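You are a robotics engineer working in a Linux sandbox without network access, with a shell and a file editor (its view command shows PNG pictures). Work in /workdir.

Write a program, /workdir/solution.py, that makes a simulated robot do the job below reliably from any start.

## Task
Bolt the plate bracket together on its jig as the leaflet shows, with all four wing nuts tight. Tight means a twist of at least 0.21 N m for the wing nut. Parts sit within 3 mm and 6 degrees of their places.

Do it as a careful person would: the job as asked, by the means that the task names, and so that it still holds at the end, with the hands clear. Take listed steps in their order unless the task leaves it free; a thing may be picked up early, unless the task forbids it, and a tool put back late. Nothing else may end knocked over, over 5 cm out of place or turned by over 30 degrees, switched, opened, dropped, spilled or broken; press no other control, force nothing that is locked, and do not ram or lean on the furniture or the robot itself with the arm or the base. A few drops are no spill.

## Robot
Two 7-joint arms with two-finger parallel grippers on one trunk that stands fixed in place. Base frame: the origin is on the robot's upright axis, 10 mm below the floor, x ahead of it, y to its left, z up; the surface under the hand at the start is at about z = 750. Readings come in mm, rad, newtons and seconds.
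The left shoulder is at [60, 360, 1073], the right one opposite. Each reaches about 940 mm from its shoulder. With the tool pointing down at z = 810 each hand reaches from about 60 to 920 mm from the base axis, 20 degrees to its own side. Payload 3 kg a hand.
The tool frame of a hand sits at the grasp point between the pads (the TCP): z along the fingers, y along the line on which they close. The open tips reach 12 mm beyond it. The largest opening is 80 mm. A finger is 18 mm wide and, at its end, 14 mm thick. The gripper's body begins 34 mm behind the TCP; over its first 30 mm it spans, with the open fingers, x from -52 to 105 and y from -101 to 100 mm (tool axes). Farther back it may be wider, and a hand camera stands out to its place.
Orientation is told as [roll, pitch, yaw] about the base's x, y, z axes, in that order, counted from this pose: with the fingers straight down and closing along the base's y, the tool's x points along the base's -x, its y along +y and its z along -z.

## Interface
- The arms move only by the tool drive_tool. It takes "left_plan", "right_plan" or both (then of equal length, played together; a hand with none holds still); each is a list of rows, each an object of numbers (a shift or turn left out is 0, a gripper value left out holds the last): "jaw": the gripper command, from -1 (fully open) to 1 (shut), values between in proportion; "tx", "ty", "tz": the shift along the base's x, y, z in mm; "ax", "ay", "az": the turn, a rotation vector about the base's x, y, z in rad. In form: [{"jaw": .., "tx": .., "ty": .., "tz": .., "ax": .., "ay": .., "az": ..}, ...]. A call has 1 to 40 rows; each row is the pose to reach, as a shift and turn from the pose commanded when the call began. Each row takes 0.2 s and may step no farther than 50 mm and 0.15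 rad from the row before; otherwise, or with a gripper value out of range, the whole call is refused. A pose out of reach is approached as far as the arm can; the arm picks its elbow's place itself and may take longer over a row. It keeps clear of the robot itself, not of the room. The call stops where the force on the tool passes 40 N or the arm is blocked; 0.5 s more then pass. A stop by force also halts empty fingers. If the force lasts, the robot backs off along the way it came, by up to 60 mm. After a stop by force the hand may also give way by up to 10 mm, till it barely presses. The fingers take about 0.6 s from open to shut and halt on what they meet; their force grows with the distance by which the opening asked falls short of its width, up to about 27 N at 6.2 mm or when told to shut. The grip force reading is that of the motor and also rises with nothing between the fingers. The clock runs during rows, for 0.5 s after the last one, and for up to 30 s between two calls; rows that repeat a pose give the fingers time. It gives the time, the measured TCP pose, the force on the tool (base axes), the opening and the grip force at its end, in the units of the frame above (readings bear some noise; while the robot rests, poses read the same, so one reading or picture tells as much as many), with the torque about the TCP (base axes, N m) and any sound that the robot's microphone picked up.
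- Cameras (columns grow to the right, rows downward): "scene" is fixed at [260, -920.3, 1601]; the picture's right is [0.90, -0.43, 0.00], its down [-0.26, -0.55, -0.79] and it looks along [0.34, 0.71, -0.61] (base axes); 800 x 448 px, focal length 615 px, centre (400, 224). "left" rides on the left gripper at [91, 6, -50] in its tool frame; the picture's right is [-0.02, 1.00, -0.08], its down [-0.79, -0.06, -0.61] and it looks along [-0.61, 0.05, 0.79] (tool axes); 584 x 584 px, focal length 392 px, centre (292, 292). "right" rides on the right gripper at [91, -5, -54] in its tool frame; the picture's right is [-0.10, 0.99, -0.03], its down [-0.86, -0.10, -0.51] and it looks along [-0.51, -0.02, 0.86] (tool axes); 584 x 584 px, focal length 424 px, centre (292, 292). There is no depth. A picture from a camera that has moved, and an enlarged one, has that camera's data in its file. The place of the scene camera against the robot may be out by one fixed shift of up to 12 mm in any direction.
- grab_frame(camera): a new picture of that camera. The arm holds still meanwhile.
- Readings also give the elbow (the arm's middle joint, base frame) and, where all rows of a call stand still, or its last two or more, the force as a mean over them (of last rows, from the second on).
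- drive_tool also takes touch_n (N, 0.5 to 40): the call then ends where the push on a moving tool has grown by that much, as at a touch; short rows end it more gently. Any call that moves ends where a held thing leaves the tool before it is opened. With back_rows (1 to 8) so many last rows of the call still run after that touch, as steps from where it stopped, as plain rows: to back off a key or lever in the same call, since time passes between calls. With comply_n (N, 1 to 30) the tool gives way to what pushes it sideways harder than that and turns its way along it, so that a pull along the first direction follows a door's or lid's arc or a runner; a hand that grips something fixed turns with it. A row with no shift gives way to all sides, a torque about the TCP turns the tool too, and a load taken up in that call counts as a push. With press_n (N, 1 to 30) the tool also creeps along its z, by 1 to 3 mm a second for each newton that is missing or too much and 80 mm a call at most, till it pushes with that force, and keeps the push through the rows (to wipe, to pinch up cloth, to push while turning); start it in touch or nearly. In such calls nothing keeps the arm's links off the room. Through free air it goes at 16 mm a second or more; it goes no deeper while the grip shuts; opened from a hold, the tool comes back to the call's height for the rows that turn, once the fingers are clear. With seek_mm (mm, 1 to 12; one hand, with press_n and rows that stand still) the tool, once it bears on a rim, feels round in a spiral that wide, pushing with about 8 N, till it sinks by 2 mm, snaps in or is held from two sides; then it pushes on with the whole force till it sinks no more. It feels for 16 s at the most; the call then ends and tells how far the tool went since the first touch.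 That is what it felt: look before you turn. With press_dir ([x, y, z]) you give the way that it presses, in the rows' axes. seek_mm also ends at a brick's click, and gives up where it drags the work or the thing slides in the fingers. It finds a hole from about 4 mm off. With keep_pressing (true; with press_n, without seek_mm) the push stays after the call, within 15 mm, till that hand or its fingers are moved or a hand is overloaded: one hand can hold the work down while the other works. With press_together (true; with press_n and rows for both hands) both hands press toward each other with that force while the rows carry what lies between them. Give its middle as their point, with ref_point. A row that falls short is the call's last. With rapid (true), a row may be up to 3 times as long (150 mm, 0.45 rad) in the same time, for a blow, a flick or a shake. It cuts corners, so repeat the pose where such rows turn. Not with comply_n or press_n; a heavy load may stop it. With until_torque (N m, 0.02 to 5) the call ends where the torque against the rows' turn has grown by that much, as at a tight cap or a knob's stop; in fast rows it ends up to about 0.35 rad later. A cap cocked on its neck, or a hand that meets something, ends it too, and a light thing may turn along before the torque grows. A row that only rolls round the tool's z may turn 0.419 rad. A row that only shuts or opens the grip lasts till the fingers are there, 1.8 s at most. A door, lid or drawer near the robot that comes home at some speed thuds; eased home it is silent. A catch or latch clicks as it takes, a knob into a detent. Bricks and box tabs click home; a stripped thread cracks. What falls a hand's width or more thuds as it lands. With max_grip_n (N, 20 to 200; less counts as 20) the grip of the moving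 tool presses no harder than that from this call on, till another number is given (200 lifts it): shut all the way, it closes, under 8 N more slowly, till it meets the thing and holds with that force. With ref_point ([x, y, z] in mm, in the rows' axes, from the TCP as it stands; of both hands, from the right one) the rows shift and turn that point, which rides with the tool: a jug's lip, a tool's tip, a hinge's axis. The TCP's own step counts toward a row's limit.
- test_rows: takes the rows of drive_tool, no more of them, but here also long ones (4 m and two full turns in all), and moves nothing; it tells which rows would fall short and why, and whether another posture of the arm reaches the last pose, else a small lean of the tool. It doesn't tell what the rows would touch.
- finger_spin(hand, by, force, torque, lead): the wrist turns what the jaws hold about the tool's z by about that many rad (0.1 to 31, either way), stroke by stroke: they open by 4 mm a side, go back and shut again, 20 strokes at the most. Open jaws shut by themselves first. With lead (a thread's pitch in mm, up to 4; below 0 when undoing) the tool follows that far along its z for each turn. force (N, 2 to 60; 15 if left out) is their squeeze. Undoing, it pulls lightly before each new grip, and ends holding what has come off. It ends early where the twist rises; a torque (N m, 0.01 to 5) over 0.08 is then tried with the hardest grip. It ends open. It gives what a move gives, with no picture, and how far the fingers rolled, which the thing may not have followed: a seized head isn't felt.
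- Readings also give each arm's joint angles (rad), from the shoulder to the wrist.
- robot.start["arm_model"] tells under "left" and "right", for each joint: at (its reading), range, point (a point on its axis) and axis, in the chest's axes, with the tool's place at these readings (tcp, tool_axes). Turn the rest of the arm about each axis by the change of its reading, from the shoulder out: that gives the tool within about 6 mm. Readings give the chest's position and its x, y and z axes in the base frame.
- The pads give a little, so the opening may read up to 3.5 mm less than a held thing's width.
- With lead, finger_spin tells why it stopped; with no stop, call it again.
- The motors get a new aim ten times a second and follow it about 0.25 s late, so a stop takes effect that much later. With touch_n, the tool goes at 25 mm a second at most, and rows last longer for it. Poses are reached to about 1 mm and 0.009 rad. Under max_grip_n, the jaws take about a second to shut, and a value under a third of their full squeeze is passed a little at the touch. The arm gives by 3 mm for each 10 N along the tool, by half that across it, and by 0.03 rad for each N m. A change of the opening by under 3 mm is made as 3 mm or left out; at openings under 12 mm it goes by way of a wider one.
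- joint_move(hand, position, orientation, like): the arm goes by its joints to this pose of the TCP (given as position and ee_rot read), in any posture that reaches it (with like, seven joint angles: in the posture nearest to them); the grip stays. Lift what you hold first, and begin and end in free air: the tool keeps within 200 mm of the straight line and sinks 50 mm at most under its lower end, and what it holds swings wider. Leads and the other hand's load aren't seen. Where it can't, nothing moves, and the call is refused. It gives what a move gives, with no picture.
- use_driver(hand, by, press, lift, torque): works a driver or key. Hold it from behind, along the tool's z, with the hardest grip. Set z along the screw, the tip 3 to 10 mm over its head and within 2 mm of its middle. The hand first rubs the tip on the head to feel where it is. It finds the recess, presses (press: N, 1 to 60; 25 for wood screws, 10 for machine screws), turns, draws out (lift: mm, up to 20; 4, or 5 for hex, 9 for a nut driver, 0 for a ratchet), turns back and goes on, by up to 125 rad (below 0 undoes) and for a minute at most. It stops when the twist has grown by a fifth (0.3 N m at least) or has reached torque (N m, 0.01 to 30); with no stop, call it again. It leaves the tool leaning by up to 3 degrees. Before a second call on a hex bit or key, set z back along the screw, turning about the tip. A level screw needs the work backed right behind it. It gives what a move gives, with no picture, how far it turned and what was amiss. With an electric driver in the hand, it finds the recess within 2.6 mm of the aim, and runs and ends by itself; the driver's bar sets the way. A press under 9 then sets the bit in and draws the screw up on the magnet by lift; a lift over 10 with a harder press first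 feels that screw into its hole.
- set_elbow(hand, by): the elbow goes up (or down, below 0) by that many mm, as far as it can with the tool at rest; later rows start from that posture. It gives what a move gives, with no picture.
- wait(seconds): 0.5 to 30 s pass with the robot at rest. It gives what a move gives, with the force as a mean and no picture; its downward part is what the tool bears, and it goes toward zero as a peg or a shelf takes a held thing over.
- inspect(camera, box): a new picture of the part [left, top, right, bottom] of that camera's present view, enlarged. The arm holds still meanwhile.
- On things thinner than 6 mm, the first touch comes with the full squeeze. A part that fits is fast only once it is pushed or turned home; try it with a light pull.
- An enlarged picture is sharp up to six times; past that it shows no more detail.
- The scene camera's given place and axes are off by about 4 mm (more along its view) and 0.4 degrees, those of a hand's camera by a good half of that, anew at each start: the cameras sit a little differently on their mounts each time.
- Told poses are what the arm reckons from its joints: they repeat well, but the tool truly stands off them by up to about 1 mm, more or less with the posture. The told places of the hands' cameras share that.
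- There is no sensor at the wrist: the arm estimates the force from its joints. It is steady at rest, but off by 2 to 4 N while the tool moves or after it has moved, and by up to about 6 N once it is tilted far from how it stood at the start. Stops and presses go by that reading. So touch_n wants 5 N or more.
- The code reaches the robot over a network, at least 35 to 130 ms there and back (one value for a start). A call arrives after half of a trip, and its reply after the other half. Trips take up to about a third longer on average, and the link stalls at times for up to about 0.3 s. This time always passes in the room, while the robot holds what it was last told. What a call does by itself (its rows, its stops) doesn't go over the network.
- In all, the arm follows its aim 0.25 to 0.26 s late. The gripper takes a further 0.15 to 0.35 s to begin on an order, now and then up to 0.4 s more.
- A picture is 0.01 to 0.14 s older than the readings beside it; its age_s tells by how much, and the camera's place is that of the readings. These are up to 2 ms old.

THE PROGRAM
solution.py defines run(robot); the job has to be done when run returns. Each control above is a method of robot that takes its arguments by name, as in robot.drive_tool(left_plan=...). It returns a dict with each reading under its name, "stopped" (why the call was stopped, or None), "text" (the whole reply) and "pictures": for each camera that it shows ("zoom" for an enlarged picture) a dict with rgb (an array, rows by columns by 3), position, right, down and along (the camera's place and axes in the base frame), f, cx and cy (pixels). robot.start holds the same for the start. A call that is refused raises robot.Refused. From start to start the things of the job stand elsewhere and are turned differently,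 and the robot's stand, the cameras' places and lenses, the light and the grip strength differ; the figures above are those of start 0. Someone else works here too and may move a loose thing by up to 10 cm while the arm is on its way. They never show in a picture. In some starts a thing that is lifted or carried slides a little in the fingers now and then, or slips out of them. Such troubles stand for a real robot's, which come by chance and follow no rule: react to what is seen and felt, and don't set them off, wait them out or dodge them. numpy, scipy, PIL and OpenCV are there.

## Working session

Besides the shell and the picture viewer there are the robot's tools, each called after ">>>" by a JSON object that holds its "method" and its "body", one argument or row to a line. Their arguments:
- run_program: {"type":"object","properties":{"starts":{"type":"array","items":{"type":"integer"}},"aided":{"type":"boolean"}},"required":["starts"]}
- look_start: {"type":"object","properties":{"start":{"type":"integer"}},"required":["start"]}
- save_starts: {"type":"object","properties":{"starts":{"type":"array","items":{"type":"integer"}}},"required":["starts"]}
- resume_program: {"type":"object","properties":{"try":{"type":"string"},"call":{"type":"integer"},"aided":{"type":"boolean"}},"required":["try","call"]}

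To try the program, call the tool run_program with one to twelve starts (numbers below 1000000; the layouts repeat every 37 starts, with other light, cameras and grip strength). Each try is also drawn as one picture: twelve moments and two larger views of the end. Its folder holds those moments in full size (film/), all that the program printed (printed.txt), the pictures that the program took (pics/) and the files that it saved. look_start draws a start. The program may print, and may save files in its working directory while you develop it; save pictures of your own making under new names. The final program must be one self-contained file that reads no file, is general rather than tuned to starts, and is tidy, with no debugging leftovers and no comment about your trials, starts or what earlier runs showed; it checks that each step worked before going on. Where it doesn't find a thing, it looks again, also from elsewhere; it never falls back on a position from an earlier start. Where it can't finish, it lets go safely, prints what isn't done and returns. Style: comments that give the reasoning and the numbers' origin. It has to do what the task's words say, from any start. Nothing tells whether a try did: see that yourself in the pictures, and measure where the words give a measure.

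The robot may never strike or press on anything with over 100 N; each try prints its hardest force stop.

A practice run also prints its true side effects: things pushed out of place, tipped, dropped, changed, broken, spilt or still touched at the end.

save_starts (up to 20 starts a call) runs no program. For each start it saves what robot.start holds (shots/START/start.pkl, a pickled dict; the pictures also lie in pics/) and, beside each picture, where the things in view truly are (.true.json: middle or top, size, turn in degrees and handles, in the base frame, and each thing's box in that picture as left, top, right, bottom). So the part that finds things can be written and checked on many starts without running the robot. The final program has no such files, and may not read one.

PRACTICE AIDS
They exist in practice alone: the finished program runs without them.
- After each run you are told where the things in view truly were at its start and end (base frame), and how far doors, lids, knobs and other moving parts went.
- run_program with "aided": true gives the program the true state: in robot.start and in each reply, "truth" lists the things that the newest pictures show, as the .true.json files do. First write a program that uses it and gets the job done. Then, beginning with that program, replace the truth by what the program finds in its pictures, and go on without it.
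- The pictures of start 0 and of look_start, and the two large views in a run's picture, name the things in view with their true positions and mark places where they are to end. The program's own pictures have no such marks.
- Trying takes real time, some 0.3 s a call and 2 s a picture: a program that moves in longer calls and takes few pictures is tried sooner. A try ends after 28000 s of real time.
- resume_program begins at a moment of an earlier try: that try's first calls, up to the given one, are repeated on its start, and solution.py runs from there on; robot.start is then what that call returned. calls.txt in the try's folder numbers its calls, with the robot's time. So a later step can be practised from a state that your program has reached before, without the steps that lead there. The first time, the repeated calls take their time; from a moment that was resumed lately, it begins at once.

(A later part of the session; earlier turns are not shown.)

```bash
cd /workdir && cat src/h_look.py
```

```text
# ---------------------------------------------------------------------------
# Moving about and looking. One arm works while the other waits aside.
# ---------------------------------------------------------------------------

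class Lookout:
    def __init__(self, robot):
        self.arms = [Arm(robot, "left"), Arm(robot, "right")]
        self.out = set(self.arms)  # the arms that aren't parked
        self.rounds = 0
        # Until the jig is found, only the table's height is known (the task gives it to 10 mm).
        self.bench = Bench(shift(700, 0, 765), shift(1000, 0, 765))

    def nearest_arm(self, point):
        return min(self.arms, key=lambda arm: np.linalg.norm(point - arm.shoulder) - 150 * (arm in self.out))

    def aloft(self, arm, pose):
        """The pose, raised till the hand and its load clear all things by 6 mm."""
        relief = arm.skyline if arm.load else self.bench.overhead
        return shift(0, 0, max(0, 6 - relief.clearance(apply(pose, arm.outline()), 10))) @ pose

    def travel(self, arm, goal, opening=None):
        """Go to above a pose, turning the way that keeps the wrist within its range."""
        for other in self.out - {arm}:
            self.park(other)
        self.cruise(arm, goal, opening)
        if not arm.reached(arm.aim) or arm.twisted:
            self.park(arm)
            self.cruise(arm, goal, opening)
            if not arm.reached(arm.aim):
                raise Setback(f"the {arm.side} arm fell short of a pose")

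    def cruise(self, arm, goal, opening=None):
        def leg(start, end):  # each a point, a lean and a roll
            way = end - start
            swing = np.linalg.norm(way[3:] + (0, 0, 0, arm.bearing(end[:3]) - arm.bearing(start[:3])))
            rows = int(1 + max(np.linalg.norm(way[:3]) / 40, swing / 0.125))
            poses = [arm.posed(step[:3], step[3:6], step[6]) for step in np.linspace(start, end, 2 * rows + 1)]
            # The arm cuts corners, so it rises a row and a half ahead of what it has to clear.
            lifts = maximum_filter1d([(self.aloft(arm, pose) - pose)[2, 3] for pose in poses], 7)
            ending = [self.aloft(arm, poses[-1])] if lifts[-1] > 0.5 else []
            return [shift(0, 0, lift) @ pose for lift, pose in zip(lifts[::2], poses[::2])] + ending

        self.out.add(arm)
        here, there = (np.r_[self.aloft(arm, pose)[:3, 3], np.append(*arm.attitude(pose))] for pose in (arm.aim, goal))
        path = leg(here, there)
        if not all(np.isfinite(arm.strain(pose)) for pose in path[1:-1]):  # it may be easier to stand the hand up midway
            midway = (here + there) / 2 * (1, 1, 1, 0, 0, 0, 1)
            path = min(path, leg(here, midway) + leg(midway, there)[1:],
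                       key=lambda poses: sum(np.isinf(arm.strain(pose)) for pose in poses))
        if stopped := arm.drive(path, opening, rest=2):
            raise Setback(f"the {arm.side} arm was stopped on its way: {stopped}")

    def park(self, arm):
        """Go aside and up. There a twisted arm has room to swing back."""
        x, y, _ = arm.shoulder
        pose = arm.posed(np.array([x + 380, 1.6 * y, self.bench.level + 260]))
        self.cruise(arm, pose)
        if not arm.reached(pose):  # caught at its joints' limits, it comes free only in small steps of the joints
            for joints in np.linspace(arm.joints, arm.easy_posture, 8)[1:]:
                arm.swing(self.aloft(arm, arm.tool_at(joints)), joints)
            self.cruise(arm, pose)
        if not arm.reached(pose):
            raise Setback(f"the {arm.side} arm can't be brought aside")
        if abs(arm.joints[2]) > 0.8:
            arm.swing(pose, arm.easy_posture)
        self.out.discard(arm)

    def viewpoints(self, arm, point, depth, leans=(0, 15, 30), angles=(15, 30, 42)):
        """Poses of the tool, with costs, whose camera sees a point that lies the depth
        beyond the TCP. The tool leans outward; the angles are those of the line of sight."""
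        eye, found = arm.mount[:3, 3], []
        for lean, roll, angle in itertools.product(leans, YAWS[::2], angles):
            pose = (shift(point) @ turn(0, 0, arm.bearing(point)) @ turn(0, -lean * DEG, 0) @ roll @ DOWN
                    @ shift((depth - eye[2]) * np.tan(angle * DEG) - eye[0], 0, -depth))
            cost = arm.strain(pose) + abs(lean) / 50
            if np.isfinite(cost) and self.aloft(arm, pose)[2, 3] < pose[2, 3] + 1:
                found.append((cost, pose))
        return found

    def go_to_see(self, arm, points, depth, earlier=(), part=None, **limits):
        """Go where the camera has the points in free sight, from another side than the earlier eyes."""
        middle = np.mean(points, 0)
        things = [(shape, inverse(pose)) for shape, pose in self.bench.things(self.bench.parts(without=part))
                  if np.linalg.norm(apply(pose, shape.middle) - middle) < shape.radius + 50]
        things.append((BOARD, inverse(self.bench.board)))

        def drawback(option):
            cost, pose = option
            eye = apply(pose, arm.mount[:3, 3])
            sight = unit(eye - middle)
            hidden = np.any([shape.hides(apply(back, points), apply(back, eye)) for shape, back in things], 0)
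            apart = min([np.arccos(min(1, sight @ unit(other - middle))) for other in earlier], default=np.pi)
            return (cost + arm.effort(pose) / 4 + 6 * hidden.mean() + np.interp(sight[2], (0.5, 0.8), (2, 0))
                    + np.interp(apart / DEG, (0, 25, 40), (6, 1, 0)))

        options = self.viewpoints(arm, middle, depth, **limits) or self.viewpoints(arm, middle, 2 * depth, **limits)
        if not options:
            raise Setback(f"the {arm.side} camera can't be brought to see a place")
        self.travel(arm, min(options, key=drawback)[1], None if arm.load else 70)

    def close_up(self, arm, points, margin, part=None):
        """An enlarged picture that knows which of the fitted bolts and nuts block it."""
        view = arm.look(points, margin)
        view.screens += [(other.shape, other.pose) for other in self.bench.fitted
                         if other.kind in (BOLT, NUT) and other is not part]
        return view

    def measure(self, arm, shape, guess, doubt, part=None):
        """A thing's pose from two close views, or None if it isn't within 8 mm of the guess."""
        eyes, good = [], []
        while len(good) < 2:
            if len(eyes) == len(good) + 2 + bool(good):
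                return None
            middle = apply(guess, shape.middle)
            # One view leaves the distance open: the next is searched along that line of sight.
            earlier = good[0].eye if good else part and part.eye
            shifts = [] if good else [grid(8, 0.8)]
            if earlier is not None:
                shifts.append(np.outer(np.arange(-25, 25, 0.5), unit(earlier - middle)))
            self.go_to_see(arm, (apply(guess, shape.corners[::4]) + middle) / 2 + 2 * UP, 95 + shape.radius, eyes, part)
            views = good + [self.close_up(arm, apply(guess, shape.corners), 16, part)]
            eyes.append(views[-1].eye)
            guesses = [about(middle, turn(0, 0, share * doubt[5] + end)) @ guess for share in (0, -0.5, 0.5, -1, 1)
                       for end in (0, np.pi)[:1 + shape.ragged(guess)]]  # a bolt's ends are easily mistaken
            leeway = np.multiply(doubt, (1, 1, 1 if good else 0.3, 1, 1, 1))
            pose, support = search(views, shape, guesses, np.vstack(shifts), leeway)
            if part and 0.25 < support < SURE:
                spans = (0.15,) if part.kind.rests_level(guess) and support > SEEN else (0.5, 0.15)
                pose, support = tumble(views, shape, pose, leeway, spans)
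            if support > SEEN and views[-1].support(shape, pose) > SEEN:
                guess, good = pose, views
        return fit(good, shape, guess, doubt, 1)[0]

    def locate(self, arm, part):
        """Measure where a loose part lies. If it is gone, it is struck off the list."""
        lean = 0.03 if tilt(part.pose) < 3 * DEG else 0.2
        doubt = (3, 3, 3, lean, lean, 0.03 if part.kind in SHEETS else 0.2)
        pose, part.eye = self.measure(arm, part.shape, part.pose, doubt, part), None
        if pose is None or not self.bench.settle(part, pose):
            self.bench.strike(part)
            raise Setback(f"no {part.kind.name} is where one was seen")

    def calibrate(self, arm, shape, guess):
        """Correct the camera's mount by six views of a landmark; gives the middle of its top."""
        point = apply(guess, shape.middle)
        options = [pose for cost, pose in self.viewpoints(arm, point, 120, (-25, -10, 5, 20, 35)) if cost < 1.4]

        def difference(one, other):  # leans count most: only they show the error along the tool
            return (np.linalg.norm(one[:3, 0] - other[:3, 0]) + 2.5 * np.linalg.norm(one[:3, 2] - other[:3, 2])
                    + np.linalg.norm(apply(inverse(one), point) - apply(inverse(other), point)) / 200)

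        chosen = sorted(options, key=arm.effort)[:1]
        while 0 < len(chosen) < 6:
            chosen.append(max(options, key=lambda pose: min(difference(pose, other) for other in chosen)))
        views, sightings = [], []
        for pose in sorted(chosen, key=lambda pose: arm.attitude(pose)[1]):
            self.travel(arm, pose, 70)
            view = arm.look(point, 34)
            pose, support = search([view], shape, [guess], grid(20, 0.8), (5, 5, 2, 0.001, 0.001, 0.03))
            if support > SEEN:
                views.append(view)
                sightings.append(pose)
        if len(views) < 4:
            raise Setback(f"the {arm.side} camera didn't find its landmark")
        correction, point, misses = calibrate(views, shape, sightings)
        if np.median(np.abs(misses)) > 0.3:
            raise Setback(f"the {arm.side} camera's views of its landmark disagree")
        arm.correction = arm.correction @ correction
        return point

    def find_jig(self, arm):
        """The board's rough pose, looked for all over the table and from several places."""
        doubt = (8, 8, 4, 0.002, 0.002, 0.1)
        for x, y in ((540, 150), (540, -50), (540, 350), (440, 150), (680, 150)):
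            self.travel(arm, shift(x, y, self.bench.level + 320) @ DOWN, 80)
            view = arm.look((x + 200, y, self.bench.level), 1000)
            guesses = [shift(x + 180, y, z) @ turn(0, 0, yaw * DEG) for yaw in range(-16, 17, 2) for z in (742, 756)]
            pose, support = search([view], JIG, guesses, grid(260, 4), doubt, 3, 6)
            if support > 0.6:
                return pose
        raise Setback("the jig wasn't found")

    def find_bench(self):
        """Find the board and the leaflet, calibrate both cameras and measure the sockets."""
        left, right = self.arms
        board = self.find_jig(left)
        self.bench = Bench(board, board @ shift(110, 0, TABLE))  # the leaflet at its nearest: at the board's edge
        socket = shift(0, min(STATIONS, key=lambda y: np.linalg.norm(apply(board, (0, y, 0)) - left.shoulder)), 0)
        board[:3, 3] += self.calibrate(left, SOCKET, board @ socket) - apply(board @ socket, SOCKET_TOP * UP)
        for y in (0, 100, -60):
            self.travel(left, board @ shift(-140, y, 330) @ turn(0, -8 * DEG, 0) @ DOWN, 80)
            view = left.look(apply(board, (150, 0, 0)), 1000)
            board, _ = fit([view], JIG, board, (2, 2, 0.05, 1e-5, 1e-5, 0.1), 3)
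            guesses = [board @ shift(200, 0, TABLE) @ turn(0, 0, yaw * DEG) for yaw in np.arange(-30, 30, 1.5)]
            pose, support = search([view], LEAFLET, guesses, grid(150, 3), (8, 8, 1, 0.002, 0.002, 0.1), 3)
            self.bench = Bench(board, pose if support > SEEN else board @ shift(110, 0, TABLE))
            if support > SEEN:
                break
        self.measure_sockets(left)
        self.survey(SHEETS, apply(board, (0, 250, 0)))
        self.calibrate(right, WOOD_RING, board @ WOOD_RINGS[-1])
        self.measure_sockets(right)

    def measure_sockets(self, arm):
        """Each arm misjudges its pose by up to 1 mm, so each measures the sockets that it can reach."""
        for y in STATIONS:
            guess = self.bench.board @ shift(0, y, 0)
            distances = {other: np.linalg.norm((guess[:3, 3] - other.shoulder)[:2]) for other in self.arms}
            if arm.side == "left" or distances[arm] <= max(790, min(distances.values())):
                arm.stations[y] = self.measure(arm, SOCKET, guess, (3, 3, 1, 1e-5, 1e-5, 0.003))
                if arm.stations[y] is None:
                    raise Setback("a socket wasn't found")
        self.go_to_see(arm, apply(self.bench.board, JIG.corners[4:8]), 290, angles=(24,))
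        arm.overview = arm.aim
        arm.jig_seen = self.see_jig(arm)

    def see_jig(self, arm):
        """The jig's pose from the arm's overview; the last one seen, if too much of it is covered."""
        board = self.bench.board
        view = arm.look(board[:3, 3], 200)
        view.screens += [(part.shape, part.pose) for part in self.bench.parts()]
        for reach, yaws in ((6, (0,)), (110, range(-20, 21, 2))):
            pose, support = search([view], JIG, [board @ turn(0, 0, yaw * DEG) for yaw in yaws], grid(reach, 2),
                                   (5, 5, 4, 1e-5, 1e-5, 0.05), 2)
            if support > 0.6:  # the lens errs by up to 1 %, which the fit takes for distance
                return placed(pose, view.on_level(view.project(pose[:3, 3]), self.bench.level))
        if arm.jig_seen is None:
            raise Setback("the jig wasn't seen")
        return arm.jig_seen

    def check_jig(self, arm):
        """The board lies loose on the table, and a finger that catches on it moves it. Follow any
        move that is more than the 1 mm by which the arm's posture alone can change the view."""
        self.travel(arm, arm.overview, 70)
        motion = self.see_jig(arm) @ inverse(arm.jig_seen)
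        corners = apply(self.bench.board, JIG.corners)
        if np.linalg.norm(apply(motion, corners) - corners, axis=1).max() > 1.5:
            self.bench.lay_board(motion @ self.bench.board)
            for part in self.bench.parts():
                part.pose = motion @ part.pose
            for each in self.arms:
                each.jig_seen = motion @ each.jig_seen
                each.stations = {y: motion @ pose for y, pose in each.stations.items()}

    def survey(self, kinds, near):
        """Look over the board and the table round it, tile by tile outward from a point,
        till no part of these kinds is missing. Each survey looks from another side."""
        self.rounds += 1
        bench, small = self.bench, kinds is SMALL_PARTS
        half = 75 if small else 150
        middles = ([(x, y, 0) for x in (-190, -45, 100) for y in np.arange(-504, 505, 144)] if small
                   else [(-70, y, 0) for y in (250, 0, -250)])
        middles.sort(key=lambda middle: np.linalg.norm(apply(bench.board, middle) - near) + 500 * (abs(middle[1]) > 400))
        examined = []
        for middle in middles:
            if not bench.missing(kinds):
                return
            tile = apply(bench.board, middle + grid(half, half))
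            arm = self.nearest_arm(tile[4])
            aside = tile[4] + (turn(0, 0, 2.4 * (self.rounds - 1)) @ (150, 0, 250, 0))[:3]
            try:
                self.go_to_see(arm, tile + 30 * UP, 240 if small else 340, [aside], angles=(24,))
            except Setback:
                continue
            view = arm.look(tile, 15 if small else 50)
            for part in self.examine(arm, view, examined) if small else self.sheets_in(view, tile[4]):
                with contextlib.suppress(Setback):
                    self.locate(arm, part)

    def sheets_in(self, view, place):
        """Note the plates and the liner in a view. Gives the doubtful ones."""
        doubtful = []
        while self.bench.missing(SHEETS) and (part := self.bench.identify_sheet(view, place)):
            self.bench.loose.append(part)
            doubtful += [] if part.certain else [part]
        return doubtful

    def examine(self, arm, view, examined):
        """Note the washers on the pegs, and enlarge each other place that may hold a part. Gives the doubtful ones."""
        bench, doubtful = self.bench, []
        for peg in PEGS if bench.missing([WASHER]) else ():
            guess = bench.board @ peg @ shift(0, 0, PEG_TOP)
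            if view.shows(apply(guess, WASHER.shape.corners)).all():
                part = Part(WASHER, *search([view], WASHER.shape, [guess], grid(4, 1), (3, 3, 0.5, 0.01, 0.01, 0.01)), view.eye)
                if part.support > SEEN:
                    bench.add(part)
        kinds = [kind for kind in SMALL_PARTS if sum(part.kind is kind for part in bench.fitted) < kind.count]
        while (doubtful or bench.missing(kinds)) and (place := bench.clue(view, examined)) is not None:
            examined.append(place)
            close_up = self.close_up(arm, place, 40)
            if part := bench.identify(close_up, place, kinds):
                bench.add(part)
                if not part.certain and part in bench.loose:
                    doubtful.append(part)
        return doubtful
```

```bash
cd /workdir && cat src/i_job.py; cat src/zdebug.py; cat extra.py; cat tmp/extra_full.py
```

```text
# ---------------------------------------------------------------------------
# Handling the parts.
# ---------------------------------------------------------------------------

TOUCH = 8.0  # N; the force estimate drifts by up to 4 N in a move
SAG = 3.5  # a touch may come so early: stretched out, an arm hangs about 2 mm lower than it reckons
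STRADDLE = 14.0  # an opening just wider than a nut's hub
BACKLASH = 26 * DEG  # fingers that straddle the wings turn so far before their edges meet them
TWIST = 0.45  # N m; the task asks for 0.21, and the estimate is off by up to 0.2


def seated(kind, pose, seat):
    """Whether a part is on its seat. A nut may be anywhere on its bolt's end, and is given the benefit
    of the doubt: beside the bolt it would be 9.5 mm off, and taken up again it would lift the bracket."""
    off = inverse(seat) @ pose
    aside, above, lean = (6, 7, 12) if kind is NUT else (2.5, 2, 2) if kind in SHEETS else (3.5, 2, 5)
    return (np.linalg.norm(off[:2, 3]) < aside and -2 < off[2, 3] < above and abs(off[2, 2]) > np.cos(lean * DEG)
            and (kind not in SHEETS or abs(off[1, 0]) < 2 * DEG))


class Fitter(Lookout):
    def lower(self, arm, pose, guarded=14.0):
        """Go down to a pose, feeling for a touch on the last part. Gives by how much it fell short."""
        above = shift(0, 0, guarded) @ pose
        if arm.aim[2, 3] > above[2, 3] + 1 and (stopped := arm.drive([above], stride=25, rest=1)):
            raise Setback(f"the {arm.side} arm was stopped on its way down: {stopped}")
        # The force estimate may jump by itself; only a real touch comes again at the same height.
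        height = np.inf
        while arm.pose[2, 3] < height - 1 and arm.pose[2, 3] > pose[2, 3] + 0.7:
            height = arm.pose[2, 3]
            if not arm.drive([pose], stride=3.5, rest=1, touch_n=TOUCH) or self.lost(arm):
                break
        return arm.pose[2, 3] - pose[2, 3]

    def rise(self, arm):
        """Straight up, slowly while the fingers are beside other things."""
        top = self.aloft(arm, arm.aim)
        steps = [shift(0, 0, lift) @ arm.aim for lift in (3, 9, 20) if arm.aim[2, 3] + lift < top[2, 3]]
        if stopped := arm.drive(steps + [top], stride=25, rest=1):
            raise Setback(f"the {arm.side} arm was stopped on its way up: {stopped}")
        if np.abs(arm.error(top) / AIM_STEP).max() > 1.7:  # a search for a hole leaves the commanded pose elsewhere
            arm.aim = arm.pose

    @staticmethod
    def lost(arm):
        return arm.load and arm.width < arm.grip.width - 4.5  # the pads give by up to 3.5 mm

    def check_place(self, arm, part):
        """Someone may have moved the part while the arm was on its way."""
        view = self.close_up(arm, apply(part.pose, part.shape.corners), 10)
        pose, support = fit([view], part.shape, part.pose, (1, 1, 1, 0.02, 0.02, 0.02), 1.5)
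        if support < HINTED or np.linalg.norm(apply(pose, part.shape.middle) - part.middle) > 2 + part.shape.radius / 60:
            raise Setback(f"the {part.kind.name} isn't as it was seen")

    def pick(self, part, grip):
        arm, name = grip.arm, part.kind.name
        part.failed_grips.append(grip.tool)  # so that a second try is made another way
        self.travel(arm, grip.tool, grip.opening)
        self.check_place(arm, part)
        if self.lower(arm, grip.tool) > SAG:
            raise Setback(f"the fingers met something on their way to the {name}")
        arm.set_opening(0)
        hold = inverse(arm.pose) @ part.pose
        hold[1, 3] = (inverse(grip.tool) @ part.pose)[1, 3]  # the fingers have centred it
        least, most = grip.width - 4, grip.width + 1.5
        if part.kind is NUT and grip.width < 20:  # taken by one wing, it may swivel till the pads span about 10 mm
            least = 6
        if part.kind in SHEETS and grip.width < 20:  # taken by its faces, it slants between the pads till it is lifted
            most = 18
            hold = about((0, 0, 5), aligning(hold[:3, 2], (0, np.sign(hold[1, 2]), 0))) @ hold
        # No part weighs 6 N: what pulls harder than that is fast on the board.
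        if (not least < arm.width < most
                or arm.drive([shift(0, 0, 6) @ arm.aim], stride=3, rest=1) or arm.force[2] < -6):
            arm.set_opening(grip.opening)
            raise Setback(f"the fingers didn't take the {name} as planned")
        arm.load, arm.grip, arm.hold = part, grip._replace(width=min(grip.width, arm.width + 2)), hold
        arm.skyline = self.bench.skyline(part)
        self.rise(arm)

    def nudge(self, part, arm, tool, way, press):
        """Push or drag a part with the shut fingers. Where it ends up is looked for afresh."""
        self.travel(arm, tool, 0)
        if self.lower(arm, tool) > SAG:
            raise Setback(f"the fingers met something on their way to the {part.kind.name}")
        feel = {"press_n": press, "press_dir": [0, 0, -1]} if press else {"touch_n": TOUCH}
        arm.drive([tool] * 3 + [shift(way) @ tool], stride=4, **feel)
        arm.aim = arm.pose
        part.pose = shift((arm.pose - tool)[:3, 3]) @ part.pose
        self.bench.strike(part)
        arm.drive([shift(2 * UP - 3 * unit(way) * (not press)) @ arm.aim], rest=1)
        self.rise(arm)

    def check_hold(self, arm, also=()):
        """See how the part sits in the fingers. Gives the picture and how far (mm) it has slid."""
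        part = arm.load
        if self.lost(arm):
            raise Setback(f"the {part.kind.name} has slipped")
        view = arm.look(np.vstack([apply(arm.pose @ arm.hold, part.shape.corners), *also]), 7)
        # In the tool's frame: the pads leave a part free to slide along them and to swing between them.
        inner = view.seen_from(arm.pose)
        hold, support = fit([inner], part.shape, arm.hold, (0.4, 0.4, 0.5, 0.02, 0.03, 0.1), 1.2)
        if support < 0.65:
            guesses = [about((0, 0, 6), turn(0, angle, 0)) @ arm.hold for angle in np.linspace(-0.4, 0.4, 17)]
            other = search([inner], part.shape, guesses, grid(8, 0.7, (0, 2)), (2, 0.4, 2, 0.05, 0.1, 0.2), 0.7, 8)
            if other[1] > support + 0.08:
                hold, support = other
        if support < HINTED:
            raise Setback(f"the {part.kind.name} isn't seen in the fingers")
        slid = np.linalg.norm((hold - arm.hold)[:3, 3]) + 20 * np.linalg.norm((hold - arm.hold)[:3, 2])
        arm.hold = hold
        return view, slid

    def let_go(self, arm):
        arm.load.pose = arm.pose @ arm.hold
        arm.set_opening(max(16, arm.grip.width + 2 * PLAY))
        arm.load = None
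        self.rise(arm)

    def set_down(self, planner, arm, use):
        """Set the held part down at a free place, and see how it comes to rest."""
        part, guarded = arm.load, 14
        if part.kind in SHEETS:  # taken by one end it may hang down, and must be lifted higher
            with contextlib.suppress(Setback):
                self.check_hold(arm)
        for step in range(2):  # plan again once it is known how the part sits in the fingers
            tool = planner.release(arm.grip, arm.hold, use)[1]
            if tool is None and use == STAND:
                return self.set_down(planner, arm, SHIFT)
            tool = arm.grip.tool if tool is None else tool
            if step == 0 or np.abs(arm.error(self.aloft(arm, tool)) / AIM_STEP).max() > 5:
                self.travel(arm, tool)
            if step == 0:
                try:
                    self.check_hold(arm)
                except Setback:  # however it hangs there, the touch tells when it is down
                    guarded = 45
        self.lower(arm, tool, guarded)
        self.let_go(arm)
        part.staged, part.failed_grips = True, []
        if part.kind not in SHEETS:
            seen = self.bench.identify(arm.look(part.middle, 40), part.middle, [part.kind])
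            if not seen:
                self.bench.strike(part)
                raise Setback(f"the {part.kind.name} isn't where it was let go")
            self.bench.settle(part, seen.pose)
            part.eye = seen.eye

    def seat_for(self, arm, seat):
        """A seat's pose as this arm reckons it: on a socket, or on the line through all four."""
        y, z = seat[1:3, 3]
        if y in arm.stations:
            return arm.stations[y] @ shift(0, 0, z)
        stations = max((other.stations for other in (arm, *self.arms)), key=len)
        slope, middle = np.polyfit(list(stations), [pose[:3, 3] for pose in stations.values()], 1)
        return shift(middle) @ turn(0, 0, heading(slope) - np.pi / 2) @ seat

    def line_up(self, planner, arm):
        """Bring the part 2.5 mm over the socket or the bolts. Gives how far it then has to go down."""
        kind = arm.load.kind
        tool = planner.release(arm.grip, arm.hold, FIT)[1]
        if tool is None:
            raise Setback(f"the {kind.name} can't be fitted as it is held")
        seat = self.seat_for(arm, planner.seat)
        planned = inverse(self.bench.board @ planner.seat) @ tool @ arm.hold
        entry = (SOCKET_TOP if kind is BOLT else SOCKET_FLOOR + BOLT_LENGTH) - planner.seat[2, 3] - planned[2, 3]
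        self.travel(arm, tool)
        if kind is BOLT and (stopped := arm.drive([shift(0, 0, entry + 14) @ tool], stride=25, rest=2)):
            raise Setback(f"the {arm.side} arm was stopped over the socket: {stopped}")
        if kind in SHEETS:
            self.check_hold(arm)
        else:
            # In one picture of both, the camera's errors cancel.
            shape = {BOLT: SOCKET, NUT: BOLT_IN_WASHER}.get(kind, BOLT_TIP)
            guess = seat @ shift(0, 0, (0 if kind is BOLT else SOCKET_FLOOR) - planner.seat[2, 3])
            view, slid = self.check_hold(arm, [apply(guess, shape.corners)])
            if slid > 2.5:  # one picture can't tell well how far it slid along the line of sight
                raise Setback(f"the {kind.name} has slid in the fingers")
            view.screens.append((kind.shape, arm.pose @ arm.hold))
            pose, support = search([view], shape, [guess], grid(2, 0.4), (0.7, 0.7, 0.3, 1e-3, 1e-3, 1e-3), 0.5)
            if support > HINTED:
                seat = shift(pose[:3, 3] - guess[:3, 3]) @ seat
        tool = within_reach(arm, seat @ planned @ inverse(arm.hold))[1]
        tool[:3, 3] += (seat @ planned)[:3, 3] - (tool @ arm.hold)[:3, 3]
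        if not np.isfinite(arm.strain(tool) + crowding(planner.relief, tool, tool[None, :3, 3])):
            raise Setback(f"the {kind.name} can't be fitted as it is held")
        if stopped := arm.settle_at(shift(0, 0, entry + 2.5) @ tool):
            raise Setback(f"the {arm.side} arm was stopped over the jig: {stopped}")
        return entry + 2.5

    def insert(self, arm, way):
        """Lower the lined-up part by that many mm, feeling for the hole if it bears on a rim."""
        kind, goal = arm.load.kind, shift(0, 0, -way) @ arm.aim
        # A bolt's head on the socket's rim yields only a few newtons before it is at depth: aim lower.
        deeper = shift(0, 0, -1.5 if kind is BOLT else 0)
        for seek in (False, True):
            if not seek or arm.drive([arm.aim], rest=2, press_n=6, seek_mm=2.5):
                self.lower(arm, deeper @ placed(arm.aim, np.r_[arm.aim[:2, 3], goal[2, 3]]), way + 10)
            # What is 4 mm down its bolts slides the rest of the way by itself.
            if self.lost(arm) or arm.pose[2, 3] - goal[2, 3] < max(1.5, way - 6.5):
                if seek and kind is BOLT:  # the search goes on a little after the head is in, and cocks the bolt
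                    arm.aim = arm.pose
                    arm.drive([goal], stride=2, rest=1)
                return self.let_go(arm)
        raise Setback(f"the {kind.name} didn't go down onto its seat")

    def start_nut(self, arm, seat):
        """Press the lined-up nut onto its bolt and turn it as far as the wrist goes, then spin
        it down to a turn or two short of its seat. A nut that clamps the light bracket before
        the others are on would let the hand tip it off their bolts."""
        nut = arm.load
        arm.drive([shift(0, 0, -4) @ arm.aim], stride=1, rest=1)  # 0.7 mm of lead-in; the rest gives 2.5 N
        angle = np.ptp(arm.roll_range) - 1.4
        arm.spin(angle, PITCH * angle / (2 * np.pi), 0.3)
        self.let_go(arm)
        nut.pose = placed(nut.pose, apply(seat, (0, 0, 4.9)))
        for _ in range(7):
            if self.stroke(arm, nut, seat, 0.4):
                break

    def stroke(self, arm, nut, seat, step):
        """Turn a nut on by half a turn, in rows of that many rad. Open fingers push against
        its wings: pinched by their tips, it would slip at 0.2 N m. Gives whether it is tight."""
        def over_wings(roll):
            middle = np.r_[seat[:2, 3], max(nut.pose[2, 3], seat[2, 3]) + NUT.height + 3]
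            tool = within_reach(arm, arm.posed(middle + FINGERTIP * UP, roll=roll))[1]
            tool = placed(tool, middle) @ shift(0, 0, -FINGERTIP)
            return tool @ turn(0, 0, wrap(heading(tool[:3, 0]) - heading(nut.pose[:3, 0]), np.pi))

        tool = over_wings(arm.wound_back + 0.2 - np.pi / 2)
        if np.linalg.norm((tool - arm.aim)[:2, 3]) > 3:
            self.travel(arm, tool, STRADDLE)
        arm.spin(arm.roll - arm.attitude(tool)[1], opening=STRADDLE)
        view = arm.look(apply(nut.pose, NUT.shape.corners), 10)
        guesses = [placed(yaw @ half, nut.pose[:3, 3]) for yaw in YAWS[:12] for half in (np.eye(4), turn(0, 0, 0.13))]
        pose, support = search([view], NUT.shape, guesses, grid(3, 0.6), (1, 1, 0.5, 0.02, 0.02, 0.1), 0.6)
        if support < HINTED:
            raise Setback("the wing nut isn't seen on its bolt")
        nut.pose = placed(turn(0, 0, heading(pose[:3, 0])), nut.pose[:3, 3])
        tool = over_wings(min(arm.attitude(tool)[1], arm.roll_range[1] - 0.35 - np.pi / 2))
        if stopped := arm.settle_at(shift(0, 0, -9.5) @ tool, [tool, shift(0, 0, -4) @ tool]):  # 2 mm short of the hub
            raise Setback(f"the {arm.side} arm was stopped beside a wing nut: {stopped}")
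        before = arm.roll
        tight = self.wrench(arm, max(before - np.pi - BACKLASH, arm.roll_range[0] + 0.4), step)
        turned = max(0, before - arm.roll - BACKLASH)
        nut.pose = shift(0, 0, -PITCH * turned / (2 * np.pi)) @ nut.pose @ turn(0, 0, -turned)
        eased = arm.aim @ turn(0, 0, -0.27)
        if arm.drive([eased, shift(0, 0, 10) @ eased], STRADDLE + 6, stride=5):  # the call ends as the wings come free
            arm.drive([shift(0, 0, 10) @ eased], STRADDLE + 6, stride=5)
        return tight

    @staticmethod
    def wrench(arm, end, step):
        """Roll on to an end, or till the nut bears the twist with the arm at rest. The twist grows
        by only 0.004 N m a degree, and it dips as the jaws give and close again: so go on in steps."""
        arm.idle_torques.append(arm.torque[2])
        arm.spin(arm.roll - end, 0, step, until_torque=TWIST)
        while not (tight := arm.torque[2] - np.mean(arm.idle_torques) > TWIST) and arm.roll > end + 0.05:
            before = arm.roll
            if (stopped := arm.spin(0.1)) and arm.roll > before - 0.01:
                raise Setback(f"the {arm.side} arm was stopped turning a wing nut: {stopped}")
        return tight

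    def fit(self, planner, arm):
        """Fit the held part. If one picture doesn't show it on its seat, it stays among the loose ones."""
        part, seat = arm.load, self.seat_for(arm, planner.seat)
        way = self.line_up(planner, arm)
        part.staged = True
        if part.kind is NUT:
            return self.start_nut(arm, seat)
        self.insert(arm, way)
        part.pose = seat @ turn(0, 0, heading((inverse(seat) @ part.pose)[:3, 0]))
        view = self.close_up(arm, apply(part.pose, part.shape.corners), 10)
        pose, support = fit([view], part.shape, part.pose, (0.5, 0.5, 3, 0.05, 0.05, 0.05), 3)
        if support > SEEN and seated(part.kind, pose, seat):
            self.note_fitted(part, planner.seat)

    def note_fitted(self, part, seat):
        part.seat = seat
        self.bench.loose.remove(part)
        self.bench.fitted.append(part)


D.stop=lambda j,k,s: D.sim>3500
D.drop={'bolt':.3,'plate':.4,'liner':.4,'spacer':.3,'washer':.3,'wing nut':.2}
Fitter.stroke=lambda *a:True
D.stop=lambda j,k,s: D.sim>3500cat: src/zdebug.py: No such file or directory
```

```bash
cd /workdir && cat src/a_base.py src/b_shape.py src/c_kit.py
```

```text
import collections
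import contextlib
import copy
import functools
import itertools

import cv2
import numpy as np
from scipy.ndimage import maximum_filter1d
from scipy.optimize import least_squares, linprog
from scipy.spatial.transform import Rotation

# ---------------------------------------------------------------------------
# Poses: 4x4 matrices in the base frame, mm and rad.
# ---------------------------------------------------------------------------

UP = np.array([0.0, 0.0, 1.0])
DEG = np.pi / 180


def shift(x, y=None, z=None):
    pose = np.eye(4)
    pose[:3, 3] = x if y is None else (x, y, z)
    return pose


def turn(x, y=None, z=None):
    pose = np.eye(4)
    pose[:3, :3] = cv2.Rodrigues(np.array(x if y is None else (x, y, z), float))[0]
    return pose


def inverse(pose):
    back = np.eye(4)
    back[:3, :3] = pose[:3, :3].T
    back[:3, 3] = -pose[:3, :3].T @ pose[:3, 3]
    return back


def apply(pose, points):
    return np.asarray(points, float) @ pose[:3, :3].T + pose[:3, 3]


def rotvec(pose):
    return Rotation.from_matrix(pose[:3, :3]).as_rotvec()


def placed(pose, point):
    """The pose's orientation at another point."""
    pose = pose.copy()
    pose[:3, 3] = point
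    return pose


def about(point, rotation):
    """The motion that turns things about a point."""
    return shift(point) @ rotation @ shift(-np.asarray(point))


def unit(vector):
    return vector / np.maximum(np.linalg.norm(vector, axis=-1, keepdims=True), 1e-9)


def wrap(angle, period=2 * np.pi):
    return (angle + period / 2) % period - period / 2


def heading(vector):
    return np.arctan2(vector[1], vector[0])


def tilt(pose):
    return np.arccos(np.clip(pose[2, 2], -1, 1))


def aligning(a, b):
    """The shortest turn that takes direction a to direction b."""
    axis = np.cross(a, b)
    return turn(unit(axis) * np.arctan2(np.linalg.norm(axis), np.dot(a, b)))


DOWN = turn(0, np.pi, 0)  # fingers straight down, hand camera on the robot's side
YAWS = [turn(0, 0, k * 15 * DEG) for k in range(24)]


# ---------------------------------------------------------------------------
# Shapes: unions of convex solids, with the edges that a camera can see.
# ---------------------------------------------------------------------------

def ring(radius, z, corners=24, x=0.0, y=0.0):
    angles = np.arange(corners) * 2 * np.pi / corners
    return np.c_[x + radius * np.cos(angles), y + radius * np.sin(angles), np.full(corners, z)]


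def oblong(half_x, half_y, z, radius=0.0, x=0.0, y=0.0):
    """A rectangle, its corners rounded by the radius."""
    points = []
    for quarter, (sx, sy) in enumerate(((1, 1), (-1, 1), (-1, -1), (1, -1))):
        for angle in (quarter + np.linspace(0, 1, 5 if radius else 1)) * np.pi / 2:
            points.append((x + sx * (half_x - radius) + radius * np.cos(angle),
                           y + sy * (half_y - radius) + radius * np.sin(angle), z))
    return np.array(points)


def prism(outline, height):
    return outline, outline + height * UP


def block(xs, ys, zs):
    return prism(oblong(np.ptp(xs) / 2, np.ptp(ys) / 2, min(zs), 0, np.mean(xs), np.mean(ys)), np.ptp(zs))


class Shape:
    """Solids are pairs of outlines joined corner by corner. Rims are outlines
    drawn on a face (the mouths of holes), each with that face's normal."""

    def __init__(self, solids, rims=(), spacing=0.8):
        self.solids, self.rims, self.spacing = solids, rims, spacing
        self.planes = []
        edges = []
        for low, high in solids:
            middle = (low.mean(0) + high.mean(0)) / 2
            low_next, high_next = np.roll(low, -1, 0), np.roll(high, -1, 0)
            sides = unit(np.cross(low_next - low, high - low))
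            sides *= np.sign(np.sum(sides * (low - middle), 1))[:, None]
            cap = unit(np.cross(low, low_next).sum(0))
            cap *= np.sign(cap @ (high[0] - middle))
            self.planes.append((np.vstack([sides, cap, -cap]),
                                np.r_[np.sum(sides * low, 1), cap @ high[0], -cap @ low[0]]))
            for i, side in enumerate(sides):
                edges += [(low[i], low_next[i], side, -cap), (high[i], high_next[i], side, cap),
                          (low[i], high[i], side, sides[i - 1])]
        for outline, normal in rims:
            edges += [(a, b, normal, np.zeros(3)) for a, b in zip(outline, np.roll(outline, -1, 0))]
        samples = []
        for a, b, one, other in edges:
            count = max(1, round(np.linalg.norm(b - a) / spacing))
            samples += [(a + (b - a) * (k + 0.5) / count, unit(b - a), one, other) for k in range(count)]
        self.points, self.tangents, self.one, self.other = np.array(samples).transpose(1, 0, 2)
        self.sharp = np.sum(self.one * self.other, 1) < np.cos(40 * DEG)
        self.corners = np.vstack([np.vstack(solid) for solid in solids])
        self.middle = (self.corners.min(0) + self.corners.max(0)) / 2
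        self.radius = np.linalg.norm(self.corners - self.middle, axis=1).max()

    def hides(self, points, eye):
        """Which points have a solid between them and the eye (all in the shape's frame)."""
        hidden = np.zeros(len(points), bool)
        for normals, offsets in self.planes:
            room = offsets - 0.03 - points @ normals.T  # shrunk, so that no edge hides itself
            rate = (eye - points) @ normals.T
            crossing = room / np.where(np.abs(rate) < 1e-9, 1e-9, rate)
            hidden |= np.where(rate < 0, crossing, 0).max(1) < np.where(rate < 0, 1, crossing).min(1)
        return hidden

    def distance(self, points):
        """A lower bound of each point's distance from the shape; below 0 inside."""
        return np.min([(points @ normals.T - offsets).max(1) for normals, offsets in self.planes], 0)

    def edges(self, pose, eye):
        """Points and tangents of the outline and the creases seen from the eye."""
        eye = apply(inverse(pose), eye)
        one = np.sum((eye - self.points) * self.one, 1) > 0
        other = np.sum((eye - self.points) * self.other, 1) > 0
        seen = np.flatnonzero((one ^ other) | (self.sharp & one & other))
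        seen = seen[~self.hides(self.points[seen], eye)]
        # Edges seen end-on would crowd into a few pixels and count many times over.
        cells = np.round(unit(self.points[seen] - eye) * np.linalg.norm(self.middle - eye) / (0.7 * self.spacing))
        seen = seen[np.sort(np.unique(cells @ (1, 1e4, 1e8), return_index=True)[1])]
        return apply(pose, self.points[seen]), self.tangents[seen] @ pose[:3, :3].T

    def ragged(self, pose):
        return False


# ---------------------------------------------------------------------------
# The kit, measured in close-up pictures. A part's frame has its origin in the
# middle of its foot and z up as it is assembled. The board's frame lies on the
# board's top under the middle of the jig, y along the row of sockets.
# ---------------------------------------------------------------------------

HEX = 1 / np.sqrt(3)  # a hexagon's corner radius for each mm across its flats
STATIONS = (-90.0, -30.0, 30.0, 90.0)  # sockets along the jig, holes along the plates
TABLE = -9.0
TABLE_EDGE = -255.0
TABLE_END = 580.0
JIG_TOP = 10.0
SOCKET_TOP = 21.6
SOCKET_FLOOR = 17.8
REST_TOP = 14.0
PEG_TOP = 9.7
BOLT_LENGTH = 38.8
BRACKET_TOP = 73.0  # that of a wing nut on its bolt's tip
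PITCH = 1.0  # of an M6 thread
PEGS = [shift(-86, -170 - 58 * k, 0) for k in range(4)]
WOOD_RINGS = [shift(55, -170 - 58 * k, 0) for k in range(4)]
CRADLES = [shift(-136, 0, REST_TOP)] + [shift(-40, y, REST_TOP) @ turn(0, 0, np.pi / 2) for y in (200, 310)]
RESTS = [cradle @ shift(0, y, -REST_TOP) for cradle in CRADLES for y in (-60, 60)]  # two bear each sheet
LABEL = oblong(9, 60, 0, 0, -210.5)
SLOT_RIMS = [oblong(2.5, 15, 3, 2.4, x, y) for x in (-17, 17) for y in (-60, 60)]
WING = np.array([(4, 1.1), (10.9, 3.3), (16.1, 11.1), (15.3, 14.8), (13.4, 16.5), (9.1, 15.9), (4, 6.1)])


def tube(radius, bore, height):
    """The solid and the two rims of a bored cylinder."""
    return [prism(ring(radius, 0), height)], [(ring(bore, 0), -UP), (ring(bore, height), UP)]


def sheet(thickness, slots):
    holes = [ring(3.6, thickness, 24, 0, y) for y in STATIONS]
    return Shape([prism(oblong(28, 104, 0, 9), thickness)], [(rim, UP) for rim in holes + slots], 2.0)


def wing_nut():
    hub, rims = tube(6.5, 3.25, 8.0)
    wings = [tuple(np.c_[side * WING[:, 0], np.full(len(WING), y), WING[:, 1]] for y in (-1.27, 1.27))
             for side in (1, -1)]
    return Shape(hub + wings, rims)


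def bolt_end(length, radius=3.0):
    """The chamfered end of a bolt's shank, as far as it stands out."""
    chamfer = ring(radius, BOLT_LENGTH + 2 - radius)
    return [(ring(radius, BOLT_LENGTH - length), chamfer), (chamfer, ring(2, BOLT_LENGTH))]


class BoltShape(Shape):
    """A camera sees into a lying bolt's thread: the outline is ragged, and slimmer on average."""

    def __init__(self):
        head = [prism(ring(10 * HEX, 0, 6), 3.9)]
        super().__init__(head + bolt_end(BOLT_LENGTH - 3.9))
        self.slim = Shape(head + bolt_end(BOLT_LENGTH - 3.9, 2.7))

    def ragged(self, pose):
        return abs(pose[2, 2]) < 0.8

    def edges(self, pose, eye):
        return self.slim.edges(pose, eye) if self.ragged(pose) else super().edges(pose, eye)

    @staticmethod
    def thread(pose, eye):
        """Points all over the shank, and the way that the thread runs there."""
        across = np.tile(unit(np.cross(pose[:3, 2], pose[:3, 3] - eye)), (70, 1))
        axis = apply(pose, np.outer(np.linspace(6, BOLT_LENGTH - 2, 70), UP))
        return axis + np.resize((-1.6, 0, 1.6), (70, 1)) * across, across


def leaflet():
    """A card that leans back, with the frame and the dark panel that are printed on it."""
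    lean = turn(0, -60 * DEG, 0)
    drawn = [oblong(133, 205, 0, 0, 141), oblong(34, 92.5, 0, 0, 46, -102.5)]
    return Shape([tuple(apply(lean, face) for face in block((0, 305), (-214, 214), (-1, 0)))],
                 [(apply(lean, outline), lean[:3, 2]) for outline in drawn], 6)


BOARD = Shape([block((-225, 104), (-389, 389), (TABLE, 0))], [(LABEL, UP)], 2)
JIG = Shape([block((-45, 45), (-120, 120), (0, JIG_TOP))]
            + [prism(ring(10.4, JIG_TOP, 24, 0, y), SOCKET_TOP - JIG_TOP) for y in STATIONS], spacing=4)
BRACKET = Shape([block((-45, 45), (-120, 120), (0, BRACKET_TOP))], spacing=50)
SOCKET = Shape([prism(ring(10.4, JIG_TOP), SOCKET_TOP - JIG_TOP)], [(ring(10.6 * HEX, SOCKET_TOP, 6), UP)], 0.6)
WOOD_RING = Shape(*tube(11, 6.5, 5))
PEG = Shape([prism(ring(5.3, 0), PEG_TOP), prism(ring(2.3, PEG_TOP), 2)])
REST = Shape([block((-24, 24), (-5, 5), (0, REST_TOP))])
LEAFLET = leaflet()
SLOTS = Shape([prism(rim, 0.01) for rim in SLOT_RIMS], spacing=2)
BOLT_TIP = Shape(bolt_end(6), spacing=0.4)
# Bolt and washer are of one metal, so the bolt's end alone is hard to make out on it.
BOLT_IN_WASHER = Shape(bolt_end(6.4) + [prism(ring(9, BOLT_LENGTH - 8), 1.6)], [(ring(3.3, BOLT_LENGTH - 6.4), UP)], 0.5)


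class Kind:
    """A kind of part: how many there are, in how many turns about its axis it looks the
    same (24 for round), and how else it can lie or lean, as (tilt, roll) in degrees."""

    def __init__(self, name, shape, count, fold, lying=(), leaning=()):
        self.name, self.shape, self.count, self.fold = name, shape, count, fold
        self.height = shape.corners[:, 2].max()
        yaws = [turn(0, 0, yaw * DEG) for yaw in np.arange(0, 360, 7.5 if self.height > 30 else 15)]
        self.standing = [self.resting(yaw) for yaw in YAWS[:24 // fold]]
        self.lying, self.leaning = ([self.resting(yaw @ turn(0, lean * DEG, 0) @ turn(0, 0, roll * DEG))
                                     for lean, roll in attitudes for yaw in yaws] for attitudes in (lying, leaning))
        self.steady_tilts = np.array([0] + [lean * DEG for lean, _ in lying])

    def rests_level(self, pose, slack=8):
        """Whether the part could stay in this attitude on a level top, give or take so many degrees."""
        return np.abs(self.steady_tilts - tilt(pose)).min() < slack * DEG

    def resting(self, attitude):
        """The pose with its middle over the origin and its lowest point on z = 0."""
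        pose = placed(attitude, 0) @ shift(-self.shape.middle)
        return shift(0, 0, -apply(pose, self.shape.corners)[:, 2].min()) @ pose


BOLT = Kind("bolt", BoltShape(), 4, 6, [(93.4, 30)], [(lean, 30) for lean in (20, 45, 70, 116, 140, 165)])
PLATE = Kind("plate", sheet(3, SLOT_RIMS), 2, 2)
LINER = Kind("liner", sheet(5, []), 1, 2)
SPACER = Kind("spacer", Shape(*tube(9, 3.5, 16)), 4, 24, [(90, 0)], [(lean, 0) for lean in range(15, 90, 15)])
WASHER = Kind("washer", Shape(*tube(9, 3.3, 1.6)), 4, 24, [], [(lean, 0) for lean in range(15, 75, 15)])
NUT = Kind("wing nut", wing_nut(), 4, 2,  # it rests on its hub and one wing, both wings, or the wings alone
           [(90, 73), (90, 90), (90, 107), (120, 90), (180, 0)],
           itertools.product(range(20, 161, 28), range(0, 180, 30)))
SHEETS, SMALL_PARTS = (PLATE, LINER), (BOLT, SPACER, WASHER, NUT)

# A part that is there has about 0.85 of its edges borne out; clutter seldom gives more than 0.45.
HINTED, SEEN, SURE = 0.38, 0.5, 0.72


class Part:
    def __init__(self, kind, pose, support, eye=None):
        self.kind, self.shape, self.pose, self.support = kind, kind.shape, pose, support
        self.eye = eye  # as long as it has been seen from one place only
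        self.seat = None  # once it is fitted
        self.staged = False  # set down by the robot where it is easy to take
        self.failed_grips = []
        self.stuck = False  # no way to move it was found

    @property
    def middle(self):
        return apply(self.pose, self.shape.middle)

    @property
    def certain(self):
        """Whether one view is proof enough of it."""
        return self.support > SURE and self.kind.rests_level(self.pose)

    @property
    def upright(self):
        return tilt(self.pose) < 25 * DEG or self.kind in (PLATE, LINER, WASHER)
```

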